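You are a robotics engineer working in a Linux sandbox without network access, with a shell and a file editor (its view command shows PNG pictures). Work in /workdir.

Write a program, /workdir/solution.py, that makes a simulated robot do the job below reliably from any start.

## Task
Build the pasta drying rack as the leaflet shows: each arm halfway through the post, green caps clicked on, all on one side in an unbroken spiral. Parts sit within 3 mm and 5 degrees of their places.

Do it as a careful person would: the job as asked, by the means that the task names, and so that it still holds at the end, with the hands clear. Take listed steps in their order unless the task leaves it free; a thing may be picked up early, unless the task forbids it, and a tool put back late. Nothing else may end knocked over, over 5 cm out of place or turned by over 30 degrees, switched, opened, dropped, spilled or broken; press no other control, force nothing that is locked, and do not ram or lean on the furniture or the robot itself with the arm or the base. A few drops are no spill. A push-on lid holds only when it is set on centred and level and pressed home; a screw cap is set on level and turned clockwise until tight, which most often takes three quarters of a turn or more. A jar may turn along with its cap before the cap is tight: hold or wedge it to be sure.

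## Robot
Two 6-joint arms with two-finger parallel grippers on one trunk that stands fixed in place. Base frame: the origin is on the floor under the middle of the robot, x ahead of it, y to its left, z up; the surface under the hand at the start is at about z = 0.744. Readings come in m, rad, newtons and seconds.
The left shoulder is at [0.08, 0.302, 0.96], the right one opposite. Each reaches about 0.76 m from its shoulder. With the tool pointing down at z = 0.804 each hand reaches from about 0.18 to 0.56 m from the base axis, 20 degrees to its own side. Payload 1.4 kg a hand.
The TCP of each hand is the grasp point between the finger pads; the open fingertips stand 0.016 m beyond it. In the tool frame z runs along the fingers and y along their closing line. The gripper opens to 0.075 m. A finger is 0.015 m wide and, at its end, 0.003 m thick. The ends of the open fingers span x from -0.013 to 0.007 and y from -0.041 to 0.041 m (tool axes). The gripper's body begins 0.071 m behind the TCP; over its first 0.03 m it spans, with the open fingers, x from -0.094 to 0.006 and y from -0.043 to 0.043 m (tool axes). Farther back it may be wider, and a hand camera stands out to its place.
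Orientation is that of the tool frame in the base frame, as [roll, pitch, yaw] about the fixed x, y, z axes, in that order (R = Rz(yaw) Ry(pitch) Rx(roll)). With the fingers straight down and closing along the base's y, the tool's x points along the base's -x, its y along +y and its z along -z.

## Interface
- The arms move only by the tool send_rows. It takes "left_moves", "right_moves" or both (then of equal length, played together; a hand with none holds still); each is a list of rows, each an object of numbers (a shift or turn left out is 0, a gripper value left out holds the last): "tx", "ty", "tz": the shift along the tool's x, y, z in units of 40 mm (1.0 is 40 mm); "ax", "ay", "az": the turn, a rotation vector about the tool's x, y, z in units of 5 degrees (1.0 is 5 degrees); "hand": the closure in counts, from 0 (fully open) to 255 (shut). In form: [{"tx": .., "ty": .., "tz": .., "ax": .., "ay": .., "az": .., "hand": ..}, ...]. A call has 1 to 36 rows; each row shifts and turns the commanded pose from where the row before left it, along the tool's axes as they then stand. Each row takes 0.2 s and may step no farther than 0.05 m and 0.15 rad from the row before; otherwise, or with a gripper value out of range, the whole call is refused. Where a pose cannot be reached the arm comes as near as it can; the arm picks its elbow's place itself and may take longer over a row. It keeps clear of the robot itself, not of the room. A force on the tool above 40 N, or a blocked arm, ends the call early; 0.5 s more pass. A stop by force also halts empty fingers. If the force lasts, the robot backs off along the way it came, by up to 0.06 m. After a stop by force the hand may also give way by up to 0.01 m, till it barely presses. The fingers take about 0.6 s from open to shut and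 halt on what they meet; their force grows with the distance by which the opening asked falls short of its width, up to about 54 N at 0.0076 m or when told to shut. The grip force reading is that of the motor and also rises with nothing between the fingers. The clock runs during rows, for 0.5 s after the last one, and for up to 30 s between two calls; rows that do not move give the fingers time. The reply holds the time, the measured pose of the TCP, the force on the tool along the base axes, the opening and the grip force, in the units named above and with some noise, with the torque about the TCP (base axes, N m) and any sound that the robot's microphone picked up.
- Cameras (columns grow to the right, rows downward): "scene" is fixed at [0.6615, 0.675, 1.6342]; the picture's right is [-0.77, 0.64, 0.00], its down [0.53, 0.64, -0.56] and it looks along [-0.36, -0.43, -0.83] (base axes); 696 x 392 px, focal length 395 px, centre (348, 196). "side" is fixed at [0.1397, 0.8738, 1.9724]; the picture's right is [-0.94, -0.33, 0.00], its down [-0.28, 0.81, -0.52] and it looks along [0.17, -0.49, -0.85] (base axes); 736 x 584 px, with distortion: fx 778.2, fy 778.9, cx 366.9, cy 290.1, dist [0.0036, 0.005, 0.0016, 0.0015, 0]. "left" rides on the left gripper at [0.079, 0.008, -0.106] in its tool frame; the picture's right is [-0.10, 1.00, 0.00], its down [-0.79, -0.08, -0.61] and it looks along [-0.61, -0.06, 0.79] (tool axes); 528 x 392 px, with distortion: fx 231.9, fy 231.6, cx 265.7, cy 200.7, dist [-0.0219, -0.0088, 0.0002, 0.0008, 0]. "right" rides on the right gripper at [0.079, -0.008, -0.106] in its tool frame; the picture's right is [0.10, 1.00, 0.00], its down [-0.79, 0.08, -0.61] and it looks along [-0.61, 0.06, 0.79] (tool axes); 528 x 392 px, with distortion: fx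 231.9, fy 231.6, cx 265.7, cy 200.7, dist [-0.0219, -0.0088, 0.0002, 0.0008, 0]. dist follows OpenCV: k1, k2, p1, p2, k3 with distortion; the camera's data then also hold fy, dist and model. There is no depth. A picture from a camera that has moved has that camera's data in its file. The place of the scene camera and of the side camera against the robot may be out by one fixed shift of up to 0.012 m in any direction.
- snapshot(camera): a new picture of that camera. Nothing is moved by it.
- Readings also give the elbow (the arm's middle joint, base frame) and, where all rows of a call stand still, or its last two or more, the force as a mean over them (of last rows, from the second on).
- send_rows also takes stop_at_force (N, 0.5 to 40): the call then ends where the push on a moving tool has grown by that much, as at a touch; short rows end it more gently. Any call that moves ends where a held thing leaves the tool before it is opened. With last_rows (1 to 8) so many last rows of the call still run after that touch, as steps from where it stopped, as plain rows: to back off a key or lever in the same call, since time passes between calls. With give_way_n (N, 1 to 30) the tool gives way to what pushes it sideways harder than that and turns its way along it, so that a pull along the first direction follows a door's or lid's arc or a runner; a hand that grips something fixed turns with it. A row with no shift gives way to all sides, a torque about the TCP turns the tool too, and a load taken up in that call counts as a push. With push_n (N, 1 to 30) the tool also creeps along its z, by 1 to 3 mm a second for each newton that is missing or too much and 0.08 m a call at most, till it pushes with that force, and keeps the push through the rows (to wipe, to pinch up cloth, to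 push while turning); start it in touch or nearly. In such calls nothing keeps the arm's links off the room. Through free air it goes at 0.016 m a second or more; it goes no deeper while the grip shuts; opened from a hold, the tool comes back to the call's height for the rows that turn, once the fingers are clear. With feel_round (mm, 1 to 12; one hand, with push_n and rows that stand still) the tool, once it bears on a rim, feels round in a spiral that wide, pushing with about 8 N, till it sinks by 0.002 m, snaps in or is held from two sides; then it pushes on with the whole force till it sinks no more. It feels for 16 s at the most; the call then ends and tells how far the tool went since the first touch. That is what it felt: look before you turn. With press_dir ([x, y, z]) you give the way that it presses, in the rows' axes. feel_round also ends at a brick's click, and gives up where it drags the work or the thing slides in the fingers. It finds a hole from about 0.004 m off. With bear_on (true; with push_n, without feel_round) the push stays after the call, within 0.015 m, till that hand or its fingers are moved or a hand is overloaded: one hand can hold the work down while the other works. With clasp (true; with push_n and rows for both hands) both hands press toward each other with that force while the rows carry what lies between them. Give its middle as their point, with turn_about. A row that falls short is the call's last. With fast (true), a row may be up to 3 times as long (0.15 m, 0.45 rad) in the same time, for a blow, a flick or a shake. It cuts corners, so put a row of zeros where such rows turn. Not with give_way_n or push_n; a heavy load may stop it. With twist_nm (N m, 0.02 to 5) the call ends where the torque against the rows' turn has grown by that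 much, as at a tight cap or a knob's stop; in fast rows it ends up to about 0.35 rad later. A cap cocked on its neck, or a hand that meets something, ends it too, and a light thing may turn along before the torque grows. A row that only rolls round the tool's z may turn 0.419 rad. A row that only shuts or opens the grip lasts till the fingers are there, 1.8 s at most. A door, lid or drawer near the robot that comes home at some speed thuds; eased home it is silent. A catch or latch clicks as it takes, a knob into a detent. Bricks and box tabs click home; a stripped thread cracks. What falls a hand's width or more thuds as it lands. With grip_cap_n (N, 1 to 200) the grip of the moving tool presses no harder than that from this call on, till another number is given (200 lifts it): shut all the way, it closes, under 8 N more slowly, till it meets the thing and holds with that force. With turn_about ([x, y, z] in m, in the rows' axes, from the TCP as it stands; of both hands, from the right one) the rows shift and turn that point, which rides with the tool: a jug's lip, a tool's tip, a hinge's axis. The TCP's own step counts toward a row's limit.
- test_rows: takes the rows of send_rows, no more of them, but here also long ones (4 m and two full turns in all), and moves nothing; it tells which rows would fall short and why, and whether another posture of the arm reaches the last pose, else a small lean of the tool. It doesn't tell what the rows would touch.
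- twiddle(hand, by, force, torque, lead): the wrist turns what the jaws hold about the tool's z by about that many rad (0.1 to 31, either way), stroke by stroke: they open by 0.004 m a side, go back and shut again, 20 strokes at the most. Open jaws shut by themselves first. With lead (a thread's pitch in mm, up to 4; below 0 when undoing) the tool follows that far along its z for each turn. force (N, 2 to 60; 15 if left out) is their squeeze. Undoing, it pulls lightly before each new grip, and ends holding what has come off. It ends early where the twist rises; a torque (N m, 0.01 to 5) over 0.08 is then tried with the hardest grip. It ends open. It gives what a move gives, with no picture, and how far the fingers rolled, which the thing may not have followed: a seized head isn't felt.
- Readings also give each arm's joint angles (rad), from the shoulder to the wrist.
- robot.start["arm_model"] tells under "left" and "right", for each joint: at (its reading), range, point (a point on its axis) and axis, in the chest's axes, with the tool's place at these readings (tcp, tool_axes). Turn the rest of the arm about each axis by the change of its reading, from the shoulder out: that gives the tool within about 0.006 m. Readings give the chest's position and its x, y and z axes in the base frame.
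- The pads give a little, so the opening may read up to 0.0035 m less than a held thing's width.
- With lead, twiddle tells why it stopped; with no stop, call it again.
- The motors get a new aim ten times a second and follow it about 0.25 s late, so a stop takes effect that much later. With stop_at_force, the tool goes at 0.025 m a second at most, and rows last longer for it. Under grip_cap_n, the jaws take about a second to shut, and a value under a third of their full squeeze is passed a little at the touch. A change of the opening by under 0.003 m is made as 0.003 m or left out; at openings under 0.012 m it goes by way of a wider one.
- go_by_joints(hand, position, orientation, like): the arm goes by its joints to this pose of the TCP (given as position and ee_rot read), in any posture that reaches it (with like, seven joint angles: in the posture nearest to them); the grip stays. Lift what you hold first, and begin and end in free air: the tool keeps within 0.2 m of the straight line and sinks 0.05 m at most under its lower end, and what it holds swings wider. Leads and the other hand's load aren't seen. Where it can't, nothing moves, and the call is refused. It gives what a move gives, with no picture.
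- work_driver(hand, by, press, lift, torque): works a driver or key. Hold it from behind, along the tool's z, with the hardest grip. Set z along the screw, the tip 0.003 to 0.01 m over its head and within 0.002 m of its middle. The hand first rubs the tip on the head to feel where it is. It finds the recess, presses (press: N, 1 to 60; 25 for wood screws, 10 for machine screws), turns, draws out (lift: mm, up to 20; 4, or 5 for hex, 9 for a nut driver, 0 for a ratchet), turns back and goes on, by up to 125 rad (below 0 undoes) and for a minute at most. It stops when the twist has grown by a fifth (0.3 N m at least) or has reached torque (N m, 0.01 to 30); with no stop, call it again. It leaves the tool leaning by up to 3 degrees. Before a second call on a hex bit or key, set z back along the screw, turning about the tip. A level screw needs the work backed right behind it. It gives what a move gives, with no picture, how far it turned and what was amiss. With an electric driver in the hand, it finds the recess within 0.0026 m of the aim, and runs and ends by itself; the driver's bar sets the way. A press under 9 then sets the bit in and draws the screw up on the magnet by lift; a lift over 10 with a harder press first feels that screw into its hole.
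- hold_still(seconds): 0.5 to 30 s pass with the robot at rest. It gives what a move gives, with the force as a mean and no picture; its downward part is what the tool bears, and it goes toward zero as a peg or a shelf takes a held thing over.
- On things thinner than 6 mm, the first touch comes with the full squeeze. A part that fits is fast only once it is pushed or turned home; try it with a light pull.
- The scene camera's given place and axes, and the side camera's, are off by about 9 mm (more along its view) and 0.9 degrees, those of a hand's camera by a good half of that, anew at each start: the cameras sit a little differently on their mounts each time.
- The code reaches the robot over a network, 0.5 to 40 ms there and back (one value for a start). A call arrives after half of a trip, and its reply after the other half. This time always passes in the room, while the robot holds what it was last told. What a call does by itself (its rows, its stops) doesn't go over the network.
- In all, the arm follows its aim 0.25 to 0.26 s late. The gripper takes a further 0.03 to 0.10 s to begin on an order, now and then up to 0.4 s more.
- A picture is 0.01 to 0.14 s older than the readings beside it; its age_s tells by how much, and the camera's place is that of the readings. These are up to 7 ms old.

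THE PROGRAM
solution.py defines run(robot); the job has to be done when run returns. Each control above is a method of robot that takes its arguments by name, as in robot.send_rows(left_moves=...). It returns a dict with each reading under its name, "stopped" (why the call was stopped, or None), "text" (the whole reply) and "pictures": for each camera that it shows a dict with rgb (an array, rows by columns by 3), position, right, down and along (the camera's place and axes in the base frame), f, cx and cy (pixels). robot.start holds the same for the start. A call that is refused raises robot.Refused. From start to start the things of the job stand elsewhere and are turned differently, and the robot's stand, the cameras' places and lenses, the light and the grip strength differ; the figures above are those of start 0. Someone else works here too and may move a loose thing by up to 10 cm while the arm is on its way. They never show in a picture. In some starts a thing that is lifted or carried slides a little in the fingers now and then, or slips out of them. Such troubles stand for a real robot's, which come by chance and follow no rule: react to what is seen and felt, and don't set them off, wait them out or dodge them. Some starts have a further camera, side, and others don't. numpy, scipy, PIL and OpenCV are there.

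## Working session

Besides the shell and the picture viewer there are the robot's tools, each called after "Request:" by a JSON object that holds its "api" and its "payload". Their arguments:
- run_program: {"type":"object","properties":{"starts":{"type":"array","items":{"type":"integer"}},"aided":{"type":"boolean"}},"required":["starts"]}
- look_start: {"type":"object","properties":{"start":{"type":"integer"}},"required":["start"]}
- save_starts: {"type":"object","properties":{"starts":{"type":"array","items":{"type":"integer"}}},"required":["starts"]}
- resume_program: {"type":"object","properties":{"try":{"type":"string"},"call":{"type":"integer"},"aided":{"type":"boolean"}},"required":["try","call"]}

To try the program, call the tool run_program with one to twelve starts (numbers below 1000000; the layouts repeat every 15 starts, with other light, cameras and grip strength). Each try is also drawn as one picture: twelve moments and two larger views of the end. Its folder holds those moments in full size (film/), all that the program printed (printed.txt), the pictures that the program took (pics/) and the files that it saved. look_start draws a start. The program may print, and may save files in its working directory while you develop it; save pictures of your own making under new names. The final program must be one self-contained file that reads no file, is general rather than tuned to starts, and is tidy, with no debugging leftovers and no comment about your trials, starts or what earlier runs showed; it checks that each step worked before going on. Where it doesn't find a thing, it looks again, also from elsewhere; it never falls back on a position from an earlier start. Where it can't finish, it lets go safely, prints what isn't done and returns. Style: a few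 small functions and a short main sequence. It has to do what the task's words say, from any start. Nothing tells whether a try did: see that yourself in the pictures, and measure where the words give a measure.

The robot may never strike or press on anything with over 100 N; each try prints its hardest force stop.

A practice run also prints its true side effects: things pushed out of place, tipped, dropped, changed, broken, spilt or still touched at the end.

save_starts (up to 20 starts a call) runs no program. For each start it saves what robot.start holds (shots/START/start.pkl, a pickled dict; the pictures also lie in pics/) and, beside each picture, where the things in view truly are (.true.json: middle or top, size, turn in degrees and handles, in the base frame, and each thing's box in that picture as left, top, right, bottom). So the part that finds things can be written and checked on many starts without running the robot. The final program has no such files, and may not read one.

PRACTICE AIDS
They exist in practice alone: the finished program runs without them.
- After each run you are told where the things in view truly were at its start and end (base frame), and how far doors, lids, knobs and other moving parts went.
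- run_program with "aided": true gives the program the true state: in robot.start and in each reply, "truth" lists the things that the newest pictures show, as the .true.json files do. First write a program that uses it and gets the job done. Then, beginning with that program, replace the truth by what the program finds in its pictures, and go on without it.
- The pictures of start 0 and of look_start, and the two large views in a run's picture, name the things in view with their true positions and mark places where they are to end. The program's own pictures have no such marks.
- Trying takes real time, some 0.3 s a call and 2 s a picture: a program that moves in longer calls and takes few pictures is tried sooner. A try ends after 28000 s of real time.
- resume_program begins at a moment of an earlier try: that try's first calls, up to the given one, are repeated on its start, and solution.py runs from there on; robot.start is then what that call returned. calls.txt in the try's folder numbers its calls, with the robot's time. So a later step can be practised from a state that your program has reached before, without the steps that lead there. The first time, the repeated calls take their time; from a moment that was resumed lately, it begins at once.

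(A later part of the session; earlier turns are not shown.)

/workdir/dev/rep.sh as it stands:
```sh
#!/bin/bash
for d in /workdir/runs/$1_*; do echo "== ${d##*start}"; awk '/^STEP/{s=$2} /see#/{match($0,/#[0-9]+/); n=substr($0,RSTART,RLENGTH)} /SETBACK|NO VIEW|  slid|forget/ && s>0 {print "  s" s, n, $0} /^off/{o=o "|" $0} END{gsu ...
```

Request:
{"api": "run_program", "payload": {"starts": [40003,40005,41011,42002,43008,44014,45005,46011,47002,48008,49016,50008], "aided": true}}

```text
start 40003: the program ran to its end; ended at 1174 s after 841 calls; force stops 0; side effects: none; picture: runs/026_start40003/film.png
truly, at the start (base frame, m): drying rack base middle [0.429, -0.028, 0.755], turned 54.0 degrees; drying rack post middle [0.419, 0.16, 0.77], turned -84.0 degrees; drying rack arm middle [0.447, -0.236, 0.757], turned -74.0 degrees; drying rack arm middle [0.459, -0.279, 0.757], turned -74.0 degrees; drying rack arm middle [0.471, -0.322, 0.757], turned -74.0 degrees; drying rack arm middle [0.484, -0.366, 0.757], turned -74.0 degrees; drying rack arm middle [0.496, -0.408, 0.757], turned -74.0 degrees; drying rack arm middle [0.508, -0.452, 0.757], turned -74.0 degrees; arm end cap middle [0.34, 0.261, 0.748], turned -99.0 degrees; arm end cap middle [0.541, 0.269, 0.748], turned -84.0 degrees; arm end cap middle [0.592, 0.219, 0.748], turned 14.0 degrees; arm end cap middle [0.391, 0.257, 0.748], turned -23.0 degrees; arm end cap middle [0.604, 0.025, 0.748], turned -92.0 degrees; arm end cap middle [0.248, 0.374, 0.748], turned -139.0 degrees; dowel rest middle [0.481, -0.343, 0.747], turned -74.0 degrees; post rest middle [0.428, 0.161, 0.753], turned -84.0 degrees
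truly, at the end (base frame, m): drying rack base middle [0.453, -0.016, 0.755], turned -20.0 degrees; drying rack post middle [0.453, -0.016, 0.893], turned 162.0 degrees; drying rack arm middle [0.449, -0.016, 0.894], turned -91.0 degrees; drying rack arm middle [0.449, -0.017, 0.918], turned -63.0 degrees; drying rack arm middle [0.451, -0.019, 0.942], turned -34.0 degrees; drying rack arm middle [0.452, -0.02, 0.966], turned -3.0 degrees; drying rack arm middle [0.455, -0.02, 0.99], turned 26.0 degrees; drying rack arm middle [0.456, -0.018, 1.014], turned 55.0 degrees; arm end cap middle [0.395, 0.099, 0.99], turned 26.0 degrees; arm end cap middle [0.582, -0.018, 0.894], turned -91.0 degrees; arm end cap middle [0.568, 0.043, 0.918], turned -63.0 degrees; arm end cap middle [0.526, 0.091, 0.942], turned -34.0 degrees; arm end cap middle [0.347, 0.059, 1.014], turned 55.0 degrees; arm end cap middle [0.46, 0.113, 0.966], turned 177.0 degrees; dowel rest middle [0.481, -0.342, 0.747], turned -74.0 degrees; post rest middle [0.428, 0.161, 0.753], turned -84.0 degrees
END

start 40005: the program ran to its end; ended at 1227 s after 877 calls; force stops 0; side effects: none; picture: runs/026_start40005/film.png
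truly, at the start (base frame, m): drying rack base middle [0.411, 0.176, 0.761], turned -17.0 degrees; drying rack post middle [0.414, 0.342, 0.776], turned -95.0 degrees; drying rack arm middle [0.377, -0.06, 0.763], turned -76.0 degrees; drying rack arm middle [0.388, -0.104, 0.763], turned -76.0 degrees; drying rack arm middle [0.398, -0.147, 0.763], turned -76.0 degrees; drying rack arm middle [0.409, -0.192, 0.763], turned -76.0 degrees; drying rack arm middle [0.419, -0.235, 0.763], turned -76.0 degrees; drying rack arm middle [0.43, -0.278, 0.763], turned -76.0 degrees; arm end cap middle [0.418, 0.414, 0.754], turned -100.0 degrees; arm end cap middle [0.322, 0.543, 0.754], turned -92.0 degrees; arm end cap middle [0.532, 0.529, 0.754], turned 78.0 degrees; arm end cap middle [0.436, 0.46, 0.754], turned -40.0 degrees; arm end cap middle [0.492, 0.413, 0.754], turned -110.0 degrees; arm end cap middle [0.568, 0.252, 0.754], turned 35.0 degrees; post rest middle [0.424, 0.341, 0.76], turned -95.0 degrees; dowel rest middle [0.407, -0.168, 0.753], turned -76.0 degrees
truly, at the end (base frame, m): drying rack base middle [0.433, 0.122, 0.761], turned -111.0 degrees; drying rack post middle [0.433, 0.122, 0.9], turned 161.0 degrees; drying rack arm middle [0.435, 0.12, 1.021], turned 55.0 degrees; drying rack arm middle [0.428, 0.122, 0.901], turned -92.0 degrees; drying rack arm middle [0.428, 0.12, 0.925], turned -64.0 degrees; drying rack arm middle [0.43, 0.12, 0.949], turned -34.0 degrees; drying rack arm middle [0.434, 0.119, 0.997], turned 24.0 degrees; drying rack arm middle [0.432, 0.118, 0.973], turned -4.0 degrees; arm end cap middle [0.506, 0.229, 0.949], turned -34.0 degrees; arm end cap middle [0.325, 0.196, 1.021], turned 55.0 degrees; arm end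 cap middle [0.38, 0.24, 0.997], turned 24.0 degrees; arm end cap middle [0.548, 0.18, 0.925], turned -64.0 degrees; arm end cap middle [0.562, 0.117, 0.901], turned -92.0 degrees; arm end cap middle [0.442, 0.251, 0.973], turned 176.0 degrees; brass grinder nut middle [0.388, -0.425, 0.752], turned -95.0 degrees; white burr ring middle [0.3, -0.513, 0.752], turned -95.0 degrees
END

start 41011: the program ran to its end; ended at 1123 s after 850 calls; force stops 0; side effects: none; picture: runs/026_start41011/film.png
truly, at the start (base frame, m): drying rack base middle [0.481, -0.048, 0.758], turned -155.0 degrees; drying rack post middle [0.406, 0.14, 0.773], turned -87.0 degrees; drying rack arm middle [0.535, -0.258, 0.76], turned -105.0 degrees; drying rack arm middle [0.524, -0.302, 0.76], turned -105.0 degrees; drying rack arm middle [0.513, -0.345, 0.76], turned -105.0 degrees; drying rack arm middle [0.501, -0.389, 0.76], turned -105.0 degrees; drying rack arm middle [0.49, -0.432, 0.76], turned -105.0 degrees; drying rack arm middle [0.479, -0.475, 0.76], turned -105.0 degrees; arm end cap middle [0.403, 0.265, 0.751], turned -6.0 degrees; arm end cap middle [0.552, 0.29, 0.751], turned -41.0 degrees; arm end cap middle [0.624, 0.331, 0.751], turned -95.0 degrees; arm end cap middle [0.278, 0.054, 0.751], turned -65.0 degrees; arm end cap middle [0.486, 0.299, 0.751], turned 74.0 degrees; arm end cap middle [0.593, 0.21, 0.751], turned -97.0 degrees; dowel rest middle [0.511, -0.368, 0.75], turned -105.0 degrees; post rest middle [0.415, 0.14, 0.756], turned -87.0 degrees
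truly, at the end (base frame, m): drying rack base middle [0.487, -0.043, 0.758], turned 157.0 degrees; drying rack post middle [0.487, -0.043, 0.896], turned 159.0 degrees; drying rack arm middle [0.483, -0.043, 0.897], turned -94.0 degrees; drying rack arm middle [0.483, -0.045, 0.921], turned -67.0 degrees; drying rack arm middle [0.484, -0.047, 0.945], turned -38.0 degrees; drying rack arm middle [0.486, -0.047, 0.969], turned -6.0 degrees; drying rack arm middle [0.489, -0.047, 0.993], turned 25.0 degrees; drying rack arm middle [0.491, -0.046, 1.017], turned 53.0 degrees; arm end cap middle [0.566, 0.058, 0.945], turned -38.0 degrees; arm end cap middle [0.606, 0.007, 0.921], turned -67.0 degrees; arm end cap middle [0.616, -0.053, 0.897], turned -94.0 degrees; arm end cap middle [0.5, 0.086, 0.969], turned -6.0 degrees; arm end cap middle [0.385, 0.033, 1.017], turned 53.0 degrees; arm end cap middle [0.433, 0.074, 0.993], turned 25.0 degrees; dowel rest middle [0.51, -0.368, 0.75], turned -104.0 degrees; post rest middle [0.415, 0.14, 0.756], turned -87.0 degrees
END

start 42002: the program ran to its end; ended at 1268 s after 925 calls; force stops 0; side effects: none; picture: runs/026_start42002/film.png
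truly, at the start (base frame, m): drying rack base middle [0.47, -0.011, 0.748], turned 1.0 degrees; drying rack post middle [0.429, 0.196, 0.763], turned -86.0 degrees; drying rack arm middle [0.505, -0.178, 0.75], turned -81.0 degrees; drying rack arm middle [0.513, -0.222, 0.75], turned -81.0 degrees; drying rack arm middle [0.52, -0.266, 0.75], turned -81.0 degrees; drying rack arm middle [0.527, -0.311, 0.75], turned -81.0 degrees; drying rack arm middle [0.535, -0.355, 0.75], turned -81.0 degrees; drying rack arm middle [0.542, -0.399, 0.75], turned -81.0 degrees; arm end cap middle [0.361, 0.371, 0.741], turned -79.0 degrees; arm end cap middle [0.53, 0.271, 0.741], turned -48.0 degrees; arm end cap middle [0.33, 0.032, 0.741], turned -4.0 degrees; arm end cap middle [0.465, 0.273, 0.741], turned -153.0 degrees; arm end cap middle [0.501, 0.133, 0.741], turned 119.0 degrees; arm end cap middle [0.35, 0.125, 0.741], turned 39.0 degrees; brass grinder nut middle [0.477, -0.593, 0.739], turned -86.0 degrees; white burr ring middle [0.403, -0.693, 0.739], turned -86.0 degrees
truly, at the end (base frame, m): drying rack base middle [0.472, -0.007, 0.748], turned -112.0 degrees; drying rack post middle [0.472, -0.007, 0.887], turned 160.0 degrees; drying rack arm middle [0.468, -0.007, 0.888], turned -93.0 degrees; drying rack arm middle [0.468, -0.008, 0.912], turned -67.0 degrees; drying rack arm middle [0.469, -0.011, 0.936], turned -37.0 degrees; drying rack arm middle [0.472, -0.01, 0.96], turned -7.0 degrees; drying rack arm middle [0.474, -0.01, 0.984], turned 25.0 degrees; drying rack arm middle [0.475, -0.009, 1.008], turned 53.0 degrees; arm end cap middle [0.55, 0.095, 0.936], turned -37.0 degrees; arm end cap middle [0.488, 0.122, 0.96], turned -7.0 degrees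; arm end cap middle [0.591, 0.045, 0.912], turned -67.0 degrees; arm end cap middle [0.417, 0.11, 0.984], turned -155.0 degrees; arm end cap middle [0.369, 0.07, 1.008], turned -127.0 degrees; arm end cap middle [0.601, -0.014, 0.888], turned 87.0 degrees; post rest middle [0.438, 0.197, 0.747], turned -86.0 degrees; dowel rest middle [0.528, -0.287, 0.74], turned -81.0 degrees
END

start 43008: the program ran to its end; ended at 1129 s after 830 calls; force stops 0; side effects: none; picture: runs/026_start43008/film.png
truly, at the start (base frame, m): drying rack base middle [0.483, 0.0, 0.753], turned -67.0 degrees; drying rack post middle [0.398, 0.228, 0.768], turned -104.0 degrees; drying rack arm middle [0.411, -0.216, 0.755], turned -94.0 degrees; drying rack arm middle [0.408, -0.26, 0.755], turned -94.0 degrees; drying rack arm middle [0.404, -0.304, 0.755], turned -94.0 degrees; drying rack arm middle [0.401, -0.35, 0.755], turned -94.0 degrees; drying rack arm middle [0.397, -0.394, 0.755], turned -94.0 degrees; drying rack arm middle [0.394, -0.439, 0.755], turned -94.0 degrees; arm end cap middle [0.496, 0.31, 0.746], turned -89.0 degrees; arm end cap middle [0.556, 0.324, 0.746], turned 138.0 degrees; arm end cap middle [0.304, 0.164, 0.746], turned 86.0 degrees; arm end cap middle [0.372, 0.407, 0.746], turned 28.0 degrees; arm end cap middle [0.443, 0.362, 0.746], turned -179.0 degrees; arm end cap middle [0.712, 0.296, 0.746], turned 152.0 degrees; post rest middle [0.408, 0.225, 0.752], turned -104.0 degrees; dowel rest middle [0.406, -0.328, 0.745], turned -94.0 degrees
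truly, at the end (base frame, m): drying rack base middle [0.484, 0.006, 0.753], turned -112.0 degrees; drying rack post middle [0.484, 0.006, 0.892], turned 160.0 degrees; drying rack arm middle [0.48, 0.006, 0.893], turned -93.0 degrees; drying rack arm middle [0.48, 0.005, 0.917], turned -66.0 degrees; drying rack arm middle [0.481, 0.003, 0.941], turned -36.0 degrees; drying rack arm middle [0.483, 0.002, 0.965], turned -6.0 degrees; drying rack arm middle [0.485, 0.003, 0.989], turned 25.0 degrees; drying rack arm middle [0.487, 0.003, 1.013], turned 53.0 degrees; arm end cap middle [0.561, 0.11, 0.941], turned -36.0 degrees; arm end cap middle [0.613, -0.001, 0.893], turned 87.0 degrees; arm end cap middle [0.498, 0.134, 0.965], turned 174.0 degrees; arm end cap middle [0.429, 0.124, 0.989], turned 25.0 degrees; arm end cap middle [0.602, 0.058, 0.917], turned 114.0 degrees; arm end cap middle [0.38, 0.083, 1.013], turned -127.0 degrees; dowel rest middle [0.406, -0.33, 0.745], turned -94.0 degrees; post rest middle [0.408, 0.226, 0.752], turned -104.0 degrees
END

start 44014: the program ran to its end; ended at 1554 s after 1076 calls; force stops 0; side effects: none; picture: runs/026_start44014/film.png
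truly, at the start (base frame, m): drying rack base middle [0.555, 0.08, 0.758], turned 93.0 degrees; drying rack post middle [0.501, 0.245, 0.773], turned -89.0 degrees; drying rack arm middle [0.481, -0.084, 0.76], turned -86.0 degrees; drying rack arm middle [0.484, -0.128, 0.76], turned -86.0 degrees; drying rack arm middle [0.488, -0.172, 0.76], turned -86.0 degrees; drying rack arm middle [0.491, -0.218, 0.76], turned -86.0 degrees; drying rack arm middle [0.494, -0.262, 0.76], turned -86.0 degrees; drying rack arm middle [0.498, -0.307, 0.76], turned -86.0 degrees; arm end cap middle [0.706, 0.315, 0.751], turned -142.0 degrees; arm end cap middle [0.767, 0.36, 0.751], turned -159.0 degrees; arm end cap middle [0.389, 0.1, 0.751], turned -164.0 degrees; arm end cap middle [0.341, 0.069, 0.751], turned -68.0 degrees; arm end cap middle [0.559, 0.363, 0.751], turned -96.0 degrees; arm end cap middle [0.387, 0.38, 0.751], turned 2.0 degrees; brass grinder nut middle [0.46, -0.538, 0.749], turned -92.0 degrees; white burr ring middle [0.377, -0.629, 0.749], turned -92.0 degrees
truly, at the end (base frame, m): drying rack base middle [0.52, 0.073, 0.758], turned -78.0 degrees; drying rack post middle [0.52, 0.073, 0.897], turned 104.0 degrees; drying rack arm middle [0.517, 0.077, 0.898], turned -149.0 degrees; drying rack arm middle [0.516, 0.075, 0.922], turned -123.0 degrees; drying rack arm middle [0.515, 0.073, 0.946], turned -93.0 degrees; drying rack arm middle [0.486, -0.221, 0.76], turned -86.0 degrees; drying rack arm middle [0.511, 0.069, 0.97], turned -63.0 degrees; drying rack arm middle [0.517, 0.069, 0.994], turned -34.0 degrees; arm end cap middle [0.686, 0.312, 0.751], turned -148.0 degrees; arm end cap middle [0.683, 0.34, 0.751], turned -148.0 degrees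; arm end cap middle [0.628, 0.003, 0.922], turned 57.0 degrees; arm end cap middle [0.499, 0.358, 0.751], turned -15.0 degrees; arm end cap middle [0.648, 0.067, 0.946], turned -93.0 degrees; arm end cap middle [0.586, -0.038, 0.898], turned -149.0 degrees; dowel rest middle [0.494, -0.198, 0.75], turned -86.0 degrees; drying rack leaflet middle [0.781, 0.031, 0.873], turned -92.0 degrees
FAILED step 13 Setback(NoWay('no way to take an arm'))

start 45005: the program ran to its end; ended at 1219 s after 886 calls; force stops 0; side effects: none; picture: runs/026_start45005/film.png
truly, at the start (base frame, m): drying rack base middle [0.515, 0.052, 0.752], turned 15.0 degrees; drying rack post middle [0.4, 0.277, 0.767], turned -93.0 degrees; drying rack arm middle [0.502, -0.189, 0.754], turned -96.0 degrees; drying rack arm middle [0.498, -0.234, 0.754], turned -96.0 degrees; drying rack arm middle [0.493, -0.278, 0.754], turned -96.0 degrees; drying rack arm middle [0.489, -0.323, 0.754], turned -96.0 degrees; drying rack arm middle [0.485, -0.367, 0.754], turned -96.0 degrees; drying rack arm middle [0.48, -0.412, 0.754], turned -96.0 degrees; arm end cap middle [0.532, 0.399, 0.745], turned 80.0 degrees; arm end cap middle [0.676, 0.334, 0.745], turned -147.0 degrees; arm end cap middle [0.636, 0.433, 0.745], turned -166.0 degrees; arm end cap middle [0.718, 0.259, 0.745], turned 112.0 degrees; arm end cap middle [0.466, 0.481, 0.745], turned -112.0 degrees; arm end cap middle [0.405, 0.393, 0.745], turned 169.0 degrees; post rest middle [0.409, 0.276, 0.75], turned -93.0 degrees; dowel rest middle [0.495, -0.301, 0.744], turned -96.0 degrees
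truly, at the end (base frame, m): drying rack base middle [0.51, 0.046, 0.752], turned -112.0 degrees; drying rack post middle [0.51, 0.046, 0.89], turned 158.0 degrees; drying rack arm middle [0.506, 0.047, 0.891], turned -97.0 degrees; drying rack arm middle [0.505, 0.045, 0.915], turned -69.0 degrees; drying rack arm middle [0.507, 0.043, 0.939], turned -39.0 degrees; drying rack arm middle [0.51, 0.042, 0.963], turned -7.0 degrees; drying rack arm middle [0.511, 0.044, 0.987], turned 24.0 degrees; drying rack arm middle [0.513, 0.044, 1.011], turned 55.0 degrees; arm end cap middle [0.591, 0.146, 0.939], turned -39.0 degrees; arm end cap middle [0.458, 0.166, 0.987], turned -156.0 degrees; arm end cap middle [0.405, 0.122, 1.011], turned -125.0 degrees; arm end cap middle [0.527, 0.174, 0.963], turned 173.0 degrees; arm end cap middle [0.629, 0.094, 0.915], turned 111.0 degrees; arm end cap middle [0.638, 0.032, 0.891], turned 83.0 degrees; post rest middle [0.409, 0.275, 0.75], turned -94.0 degrees; brass grinder nut middle [0.454, -0.541, 0.742], turned -90.0 degrees
END

start 46011: the program ran to its end; ended at 1574 s after 1130 calls; force stops 0; side effects: none; picture: runs/026_start46011/film.png
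truly, at the start (base frame, m): drying rack base middle [0.615, 0.095, 0.759], turned -172.0 degrees; drying rack post middle [0.573, 0.255, 0.774], turned -84.0 degrees; drying rack arm middle [0.583, -0.157, 0.761], turned -71.0 degrees; drying rack arm middle [0.598, -0.199, 0.761], turned -71.0 degrees; drying rack arm middle [0.612, -0.241, 0.761], turned -71.0 degrees; drying rack arm middle [0.627, -0.284, 0.761], turned -71.0 degrees; drying rack arm middle [0.642, -0.326, 0.761], turned -71.0 degrees; drying rack arm middle [0.657, -0.368, 0.761], turned -71.0 degrees; arm end cap middle [0.749, 0.137, 0.752], turned -176.0 degrees; arm end cap middle [0.448, 0.448, 0.752], turned 150.0 degrees; arm end cap middle [0.748, 0.32, 0.752], turned -11.0 degrees; arm end cap middle [0.605, 0.325, 0.752], turned 57.0 degrees; arm end cap middle [0.457, -0.001, 0.752], turned -134.0 degrees; arm end cap middle [0.545, 0.443, 0.752], turned -15.0 degrees; post rest middle [0.583, 0.255, 0.758], turned -84.0 degrees; brass grinder nut middle [0.639, -0.535, 0.75], turned -86.0 degrees
truly, at the end (base frame, m): drying rack base middle [0.519, 0.031, 0.759], turned 82.0 degrees; drying rack post middle [0.519, 0.031, 0.898], turned 173.0 degrees; drying rack arm middle [0.511, 0.029, 0.899], turned -79.0 degrees; drying rack arm middle [0.512, 0.025, 0.923], turned -52.0 degrees; drying rack arm middle [0.517, 0.027, 0.947], turned -23.0 degrees; drying rack arm middle [0.519, 0.025, 0.971], turned 9.0 degrees; drying rack arm middle [0.522, 0.027, 0.995], turned 40.0 degrees; drying rack arm middle [0.524, 0.028, 1.019], turned 69.0 degrees; arm end cap middle [0.436, 0.129, 0.995], turned -140.0 degrees; arm end cap middle [0.617, 0.107, 0.923], turned 128.0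 degrees; arm end cap middle [0.765, 0.251, 0.752], turned -12.0 degrees; arm end cap middle [0.569, 0.15, 0.947], turned -23.0 degrees; arm end cap middle [0.399, 0.075, 1.019], turned 69.0 degrees; arm end cap middle [0.642, 0.054, 0.899], turned -79.0 degrees; post rest middle [0.583, 0.255, 0.758], turned -84.0 degrees
FAILED step 16 Setback(NoWay('no way to take a cap'))

start 47002: the program ran to its end; ended at 1170 s after 838 calls; force stops 0; side effects: none; picture: runs/026_start47002/film.png
truly, at the start (base frame, m): drying rack base middle [0.601, -0.087, 0.761], turned 82.0 degrees; drying rack post middle [0.531, 0.155, 0.776], turned -88.0 degrees; drying rack arm middle [0.532, -0.264, 0.763], turned -88.0 degrees; drying rack arm middle [0.534, -0.309, 0.763], turned -88.0 degrees; drying rack arm middle [0.536, -0.353, 0.763], turned -88.0 degrees; drying rack arm middle [0.537, -0.399, 0.763], turned -88.0 degrees; drying rack arm middle [0.539, -0.443, 0.763], turned -88.0 degrees; drying rack arm middle [0.541, -0.488, 0.763], turned -88.0 degrees; arm end cap middle [0.611, 0.084, 0.754], turned -45.0 degrees; arm end cap middle [0.696, 0.256, 0.754], turned -148.0 degrees; arm end cap middle [0.613, 0.389, 0.754], turned 151.0 degrees; arm end cap middle [0.544, 0.243, 0.754], turned -66.0 degrees; arm end cap middle [0.426, 0.378, 0.754], turned 28.0 degrees; arm end cap middle [0.425, 0.26, 0.754], turned 36.0 degrees; dowel rest middle [0.541, -0.376, 0.753], turned -88.0 degrees
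truly, at the end (base frame, m): drying rack base middle [0.507, -0.029, 0.761], turned -24.0 degrees; drying rack post middle [0.507, -0.029, 0.9], turned 156.0 degrees; drying rack arm middle [0.503, -0.028, 0.901], turned -98.0 degrees; drying rack arm middle [0.503, -0.03, 0.925], turned -71.0 degrees; drying rack arm middle [0.505, -0.032, 0.949], turned -41.0 degrees; drying rack arm middle [0.506, -0.033, 0.973], turned -9.0 degrees; drying rack arm middle [0.509, -0.032, 0.997], turned 23.0 degrees; drying rack arm middle [0.511, -0.032, 1.021], turned 53.0 degrees; arm end cap middle [0.458, 0.091, 0.997], turned 23.0 degrees; arm end cap middle [0.527, 0.099, 0.973], turned -9.0 degrees; arm end cap middle [0.405, 0.049, 1.021], turned -127.0 degrees; arm end cap middle [0.635, -0.047, 0.901], turned -98.0 degrees; arm end cap middle [0.592, 0.069, 0.949], turned -41.0 degrees; arm end cap middle [0.629, 0.014, 0.925], turned 110.0 degrees; dowel rest middle [0.541, -0.377, 0.753], turned -87.0 degrees
END

start 48008: the program ran to its end; ended at 1211 s after 898 calls; force stops 0; side effects: none; picture: runs/026_start48008/film.png
truly, at the start (base frame, m): drying rack base middle [0.569, 0.054, 0.749], turned 99.0 degrees; drying rack post middle [0.404, 0.237, 0.764], turned -96.0 degrees; drying rack arm middle [0.493, -0.169, 0.751], turned -98.0 degrees; drying rack arm middle [0.487, -0.214, 0.751], turned -98.0 degrees; drying rack arm middle [0.481, -0.257, 0.751], turned -98.0 degrees; drying rack arm middle [0.475, -0.303, 0.751], turned -98.0 degrees; drying rack arm middle [0.469, -0.347, 0.751], turned -98.0 degrees; drying rack arm middle [0.463, -0.391, 0.751], turned -98.0 degrees; arm end cap middle [0.351, 0.031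, 0.742], turned 152.0 degrees; arm end cap middle [0.675, 0.295, 0.742], turned -127.0 degrees; arm end cap middle [0.386, 0.129, 0.742], turned 108.0 degrees; arm end cap middle [0.527, 0.359, 0.742], turned -62.0 degrees; arm end cap middle [0.643, 0.345, 0.742], turned -11.0 degrees; arm end cap middle [0.449, 0.444, 0.742], turned -38.0 degrees; post rest middle [0.413, 0.236, 0.748], turned -96.0 degrees; dowel rest middle [0.482, -0.281, 0.741], turned -98.0 degrees
truly, at the end (base frame, m): drying rack base middle [0.524, 0.028, 0.749], turned -22.0 degrees; drying rack post middle [0.524, 0.028, 0.888], turned 158.0 degrees; drying rack arm middle [0.52, 0.028, 0.889], turned -98.0 degrees; drying rack arm middle [0.521, 0.027, 0.913], turned -69.0 degrees; drying rack arm middle [0.522, 0.025, 0.937], turned -39.0 degrees; drying rack arm middle [0.524, 0.023, 0.961], turned -7.0 degrees; drying rack arm middle [0.526, 0.025, 0.985], turned 24.0 degrees; drying rack arm middle [0.527, 0.026, 1.009], turned 54.0 degrees; arm end cap middle [0.651, 0.009, 0.889], turned 82.0 degrees; arm end cap middle [0.541, 0.156, 0.961], turned -7.0 degrees; arm end cap middle [0.419, 0.104, 1.009], turned -126.0 degrees; arm end cap middle [0.645, 0.075, 0.913], turned -69.0 degrees; arm end cap middle [0.472, 0.147, 0.985], turned 24.0 degrees; arm end cap middle [0.605, 0.129, 0.937], turned -39.0 degrees; post rest middle [0.413, 0.236, 0.748], turned -96.0 degrees; dowel rest middle [0.482, -0.281, 0.741], turned -98.0 degrees
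END

start 49016: the program ran to its end; ended at 1199 s after 837 calls; force stops 0; side effects: none; picture: runs/026_start49016/film.png
truly, at the start (base frame, m): drying rack base middle [0.552, -0.078, 0.755], turned -95.0 degrees; drying rack post middle [0.451, 0.127, 0.77], turned -104.0 degrees; drying rack arm middle [0.429, -0.296, 0.757], turned -89.0 degrees; drying rack arm middle [0.43, -0.341, 0.757], turned -89.0 degrees; drying rack arm middle [0.43, -0.385, 0.757], turned -89.0 degrees; drying rack arm middle [0.431, -0.431, 0.757], turned -89.0 degrees; drying rack arm middle [0.431, -0.475, 0.757], turned -89.0 degrees; drying rack arm middle [0.432, -0.52, 0.757], turned -89.0 degrees; arm end cap middle [0.359, -0.01, 0.748], turned -82.0 degrees; arm end cap middle [0.398, 0.05, 0.748], turned -100.0 degrees; arm end cap middle [0.512, 0.242, 0.748], turned -162.0 degrees; arm end cap middle [0.464, 0.241, 0.748], turned 61.0 degrees; arm end cap middle [0.712, 0.256, 0.748], turned -57.0 degrees; arm end cap middle [0.672, 0.132, 0.748], turned 11.0 degrees; dowel rest middle [0.434, -0.408, 0.747], turned -89.0 degrees; post rest middle [0.46, 0.125, 0.753], turned -104.0 degrees
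truly, at the end (base frame, m): drying rack base middle [0.49, -0.065, 0.755], turned 158.0 degrees; drying rack post middle [0.49, -0.064, 0.893], turned 159.0 degrees; drying rack arm middle [0.485, -0.064, 0.894], turned -94.0 degrees; drying rack arm middle [0.487, -0.065, 0.918], turned -67.0 degrees; drying rack arm middle [0.487, -0.068, 0.942], turned -38.0 degrees; drying rack arm middle [0.493, -0.066, 1.014], turned 52.0 degrees; drying rack arm middle [0.489, -0.068, 0.966], turned -7.0 degrees; drying rack arm middle [0.491, -0.068, 0.99], turned 24.0 degrees; arm end cap middle [0.569, 0.036, 0.942], turned -38.0 degrees; arm end cap middle [0.609, -0.013, 0.918], turned -67.0 degrees; arm end cap middle [0.618, -0.073, 0.894], turned -94.0 degrees; arm end cap middle [0.437, 0.054, 0.99], turned -156.0 degrees; arm end cap middle [0.388, 0.016, 1.014], turned 52.0 degrees; arm end cap middle [0.505, 0.064, 0.966], turned 173.0 degrees; dowel rest middle [0.434, -0.409, 0.747], turned -89.0 degrees; post rest middle [0.461, 0.125, 0.753], turned -104.0 degrees
END

start 50008: the program ran to its end; ended at 1196 s after 896 calls; force stops 0; side effects: none; picture: runs/026_start50008/film.png
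truly, at the start (base frame, m): drying rack base middle [0.429, -0.028, 0.748], turned 54.0 degrees; drying rack post middle [0.419, 0.16, 0.763], turned -84.0 degrees; drying rack arm middle [0.447, -0.236, 0.75], turned -74.0 degrees; drying rack arm middle [0.459, -0.279, 0.75], turned -74.0 degrees; drying rack arm middle [0.471, -0.322, 0.75], turned -74.0 degrees; drying rack arm middle [0.484, -0.366, 0.75], turned -74.0 degrees; drying rack arm middle [0.496, -0.408, 0.75], turned -74.0 degrees; drying rack arm middle [0.508, -0.452, 0.75], turned -74.0 degrees; arm end cap middle [0.34, 0.261, 0.741], turned -99.0 degrees; arm end cap middle [0.541, 0.269, 0.741], turned -84.0 degrees; arm end cap middle [0.592, 0.219, 0.741], turned 14.0 degrees; arm end cap middle [0.391, 0.257, 0.741], turned -23.0 degrees; arm end cap middle [0.604, 0.025, 0.741], turned -92.0 degrees; arm end cap middle [0.248, 0.374, 0.741], turned -139.0 degrees; dowel rest middle [0.481, -0.343, 0.74], turned -74.0 degrees; post rest middle [0.428, 0.161, 0.746], turned -84.0 degrees
truly, at the end (base frame, m): drying rack base middle [0.455, -0.02, 0.748], turned -22.0 degrees; drying rack post middle [0.455, -0.02, 0.886], turned 158.0 degrees; drying rack arm middle [0.451, -0.02, 0.887], turned -95.0 degrees; drying rack arm middle [0.451, -0.021, 0.911], turned -68.0 degrees; drying rack arm middle [0.452, -0.023, 0.935], turned -38.0 degrees; drying rack arm middle [0.454, -0.024, 0.959], turned -8.0 degrees; drying rack arm middle [0.456, -0.023, 0.983], turned 23.0 degrees; drying rack arm middle [0.458, -0.023, 1.007], turned 51.0 degrees; arm end cap middle [0.403, 0.099, 0.983], turned 23.0 degrees; arm end cap middle [0.574, 0.029, 0.911], turned -68.0 degrees; arm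 end cap middle [0.534, 0.081, 0.935], turned -38.0 degrees; arm end cap middle [0.583, -0.032, 0.887], turned -95.0 degrees; arm end cap middle [0.354, 0.06, 1.007], turned 51.0 degrees; arm end cap middle [0.473, 0.107, 0.959], turned 172.0 degrees; dowel rest middle [0.481, -0.343, 0.74], turned -74.0 degrees; post rest middle [0.428, 0.162, 0.746], turned -84.0 degrees
END
```

```bash
cd /workdir && dev/rep.sh 026 130
```

```text
== 40003
  s8 #235 (cap 0 has moved) [mount_cap, pick, take_hold]
  s8 #239    forget cap 0
  s8 #240    slid arm 1 0.8888888888888888 -110.01957712816183
  s8 #242    slid arm 1 0.9393939393939394 110.39978413378611
  | [-4.2 -1.4 -2.2 -0.1 -0.5 0. ] | [ 0.2 -0.5 -0.1 -0.2 -0.6 -0.2] 
== 40005
  s17 #842   best NO VIEW arm 2 (0, 0)
  s17 #856   best NO VIEW arm 4 (0, 0)
  | [ 2. -2.4 0.4 -0.1 -1.6 1. ] | [-0.1 -0.7 0.4 -0.3 0.9 1.4] 
== 41011
  s7 #178 (arm 2 and post did not go together) [mount_arm, thread_arm, feel_in]
  | [-3.5 -0.8 -0.9 0.2 0. -1.2] | [-0.2 -0.7 -0.9 0.1 0.1 -1. ] 
== 42002
  s4 #159 (arm 0 is stuck in the mouth of its hole) [mount_first_arm, mount_arm, thread_arm]
  s17 #905   best NO VIEW arm 5 (0, 0)
  | [-1.7 -3.5 -1.1 -1.7 2.1 2.4] | [ 0. -0.4 -1.2 0.1 0.4 -0.2] 
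== 43008
  s11 #421 (arm 3 slipped out of the right hand) [mount_arm, pick, withdraw, glide, follow, drive, send]
  s11 #514 (arm 3 is stuck in the post) [mount_arm, thread_arm, slide_arm]
  | [-9.2 -6.6 -1.9 0.3 0.8 -0.3] | [-0.6 -0.5 0.3 0.1 0.9 -0.3] 
== 44014
  s4 #143    forget cap 1
  s11 #525 (arm 3 slipped out of the right hand) [mount_arm, pick, withdraw, glide, follow, drive, send]
  s11 #540    slid arm 0 1.0 0.5558556305023665
  s13 #711 NoWay(no way to take an arm) [mount_arm, facing, <lambda>, plan_arm, best_of]
  s13 #774 NoWay(no way to take an arm) [mount_arm, facing, <lambda>, plan_arm, best_of]
  s13 #849 NoWay(no way to take an arm) [mount_arm, facing, <lambda>, plan_arm, best_of]
  s13 #923 NoWay(no way to take an arm) [mount_arm, facing, <lambda>, plan_arm, best_of]
  s13 #928    slid arm 0 0.7142857142857143 0.3479941598298619
  s13 #933    slid arm 0 0.8333333333333334 -0.310887223101991
  s13 #999 NoWay(no way to take an arm) [mount_arm, facing, <lambda>, plan_arm, best_of]
  s13 #1075 NoWay(no way to take an arm) [mount_arm, facing, <lambda>, plan_arm, best_of]
== 45005
  s9 #354 (the left arm did not get where it was sent) [mount_cap, press_cap, let_go, withdraw, glide, follow]
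  s17 #838   best NO VIEW arm 1 (0, 0)
  s17 #862   best NO VIEW arm 5 (0, 0)
  | [-4.1 -4.4 -0.6 -0.3 1. -7.3] | [ 0.1 -1.3 -0.8 -0.1 1.1 0.2] 
== 46011
  s1 #41 (cap 4 has moved) [gather_caps, pick, take_hold]
  s1 #45    forget cap 4
  s4 #199 (arm 0 has moved) [mount_first_arm, mount_arm, fetch_far_caps, hand_over, take_hold]
  s9 #561 (the left arm did not get where it was sent) [mount_cap, press_cap, let_go, withdraw, glide, follow]
  s16 #1074 NoWay(no way to take a cap) [mount_cap, facing, <lambda>, plan_cap, best_of]
  s16 #1082 NoWay(no way to take a cap) [mount_cap, facing, <lambda>, plan_cap, best_of]
  s16 #1092 NoWay(no way to take a cap) [mount_cap, facing, <lambda>, plan_cap, best_of]
  s16 #1104 NoWay(no way to take a cap) [mount_cap, facing, <lambda>, plan_cap, best_of]
  s16 #1114    slid arm 1 0.9172932330827067 3.1539647011767924
  s16 #1116 NoWay(no way to take a cap) [mount_cap, facing, <lambda>, plan_cap, best_of]
  s16 #1128 NoWay(no way to take a cap) [mount_cap, facing, <lambda>, plan_cap, best_of]
== 47002
  s15 #640 (the left arm did not get where it was sent) [mount_cap, press_cap, let_go, withdraw, glide, follow]
  s17 #791   best NO VIEW arm 5 (0, 0)
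  | [-2.8 -0.8 1.6 -0.5 0.7 -5.5] | [-1.7 -0.8 -0. -0.6 0.6 -0.9] | [-0.5 -1. 0. -0.4 0.6 -1. ] 
== 48008
  s1 #24 (cap 5 has moved) [gather_caps, pick, take_hold]
  s17 #876   best NO VIEW arm 4 (0, 0)
  | [-8.2 -2.7 1.8 -0.9 4.4 1.3] | [-1. -0.2 -0.4 -0.8 0.7 1.4] 
== 49016
  | [-3.6 -3.1 -1.3 0.3 0.3 0.8] | [-2.2 0.1 -1.2 0.2 0.3 0.6] | [-1.1 0.2 -1.1 0.3 0.4 0.7] 
== 50008
  s7 #213 (the left arm did not get where it was sent) [mount_arm, thread_arm, look_from, travel, follow]
  s17 #877   best NO VIEW arm 5 (0, 0)
  | [-3.6 -0.5 -2.2 -0.4 0.8 1.7] | [-0.2 -0.3 -0.4 -0.5 0.9 -0.4] 
```

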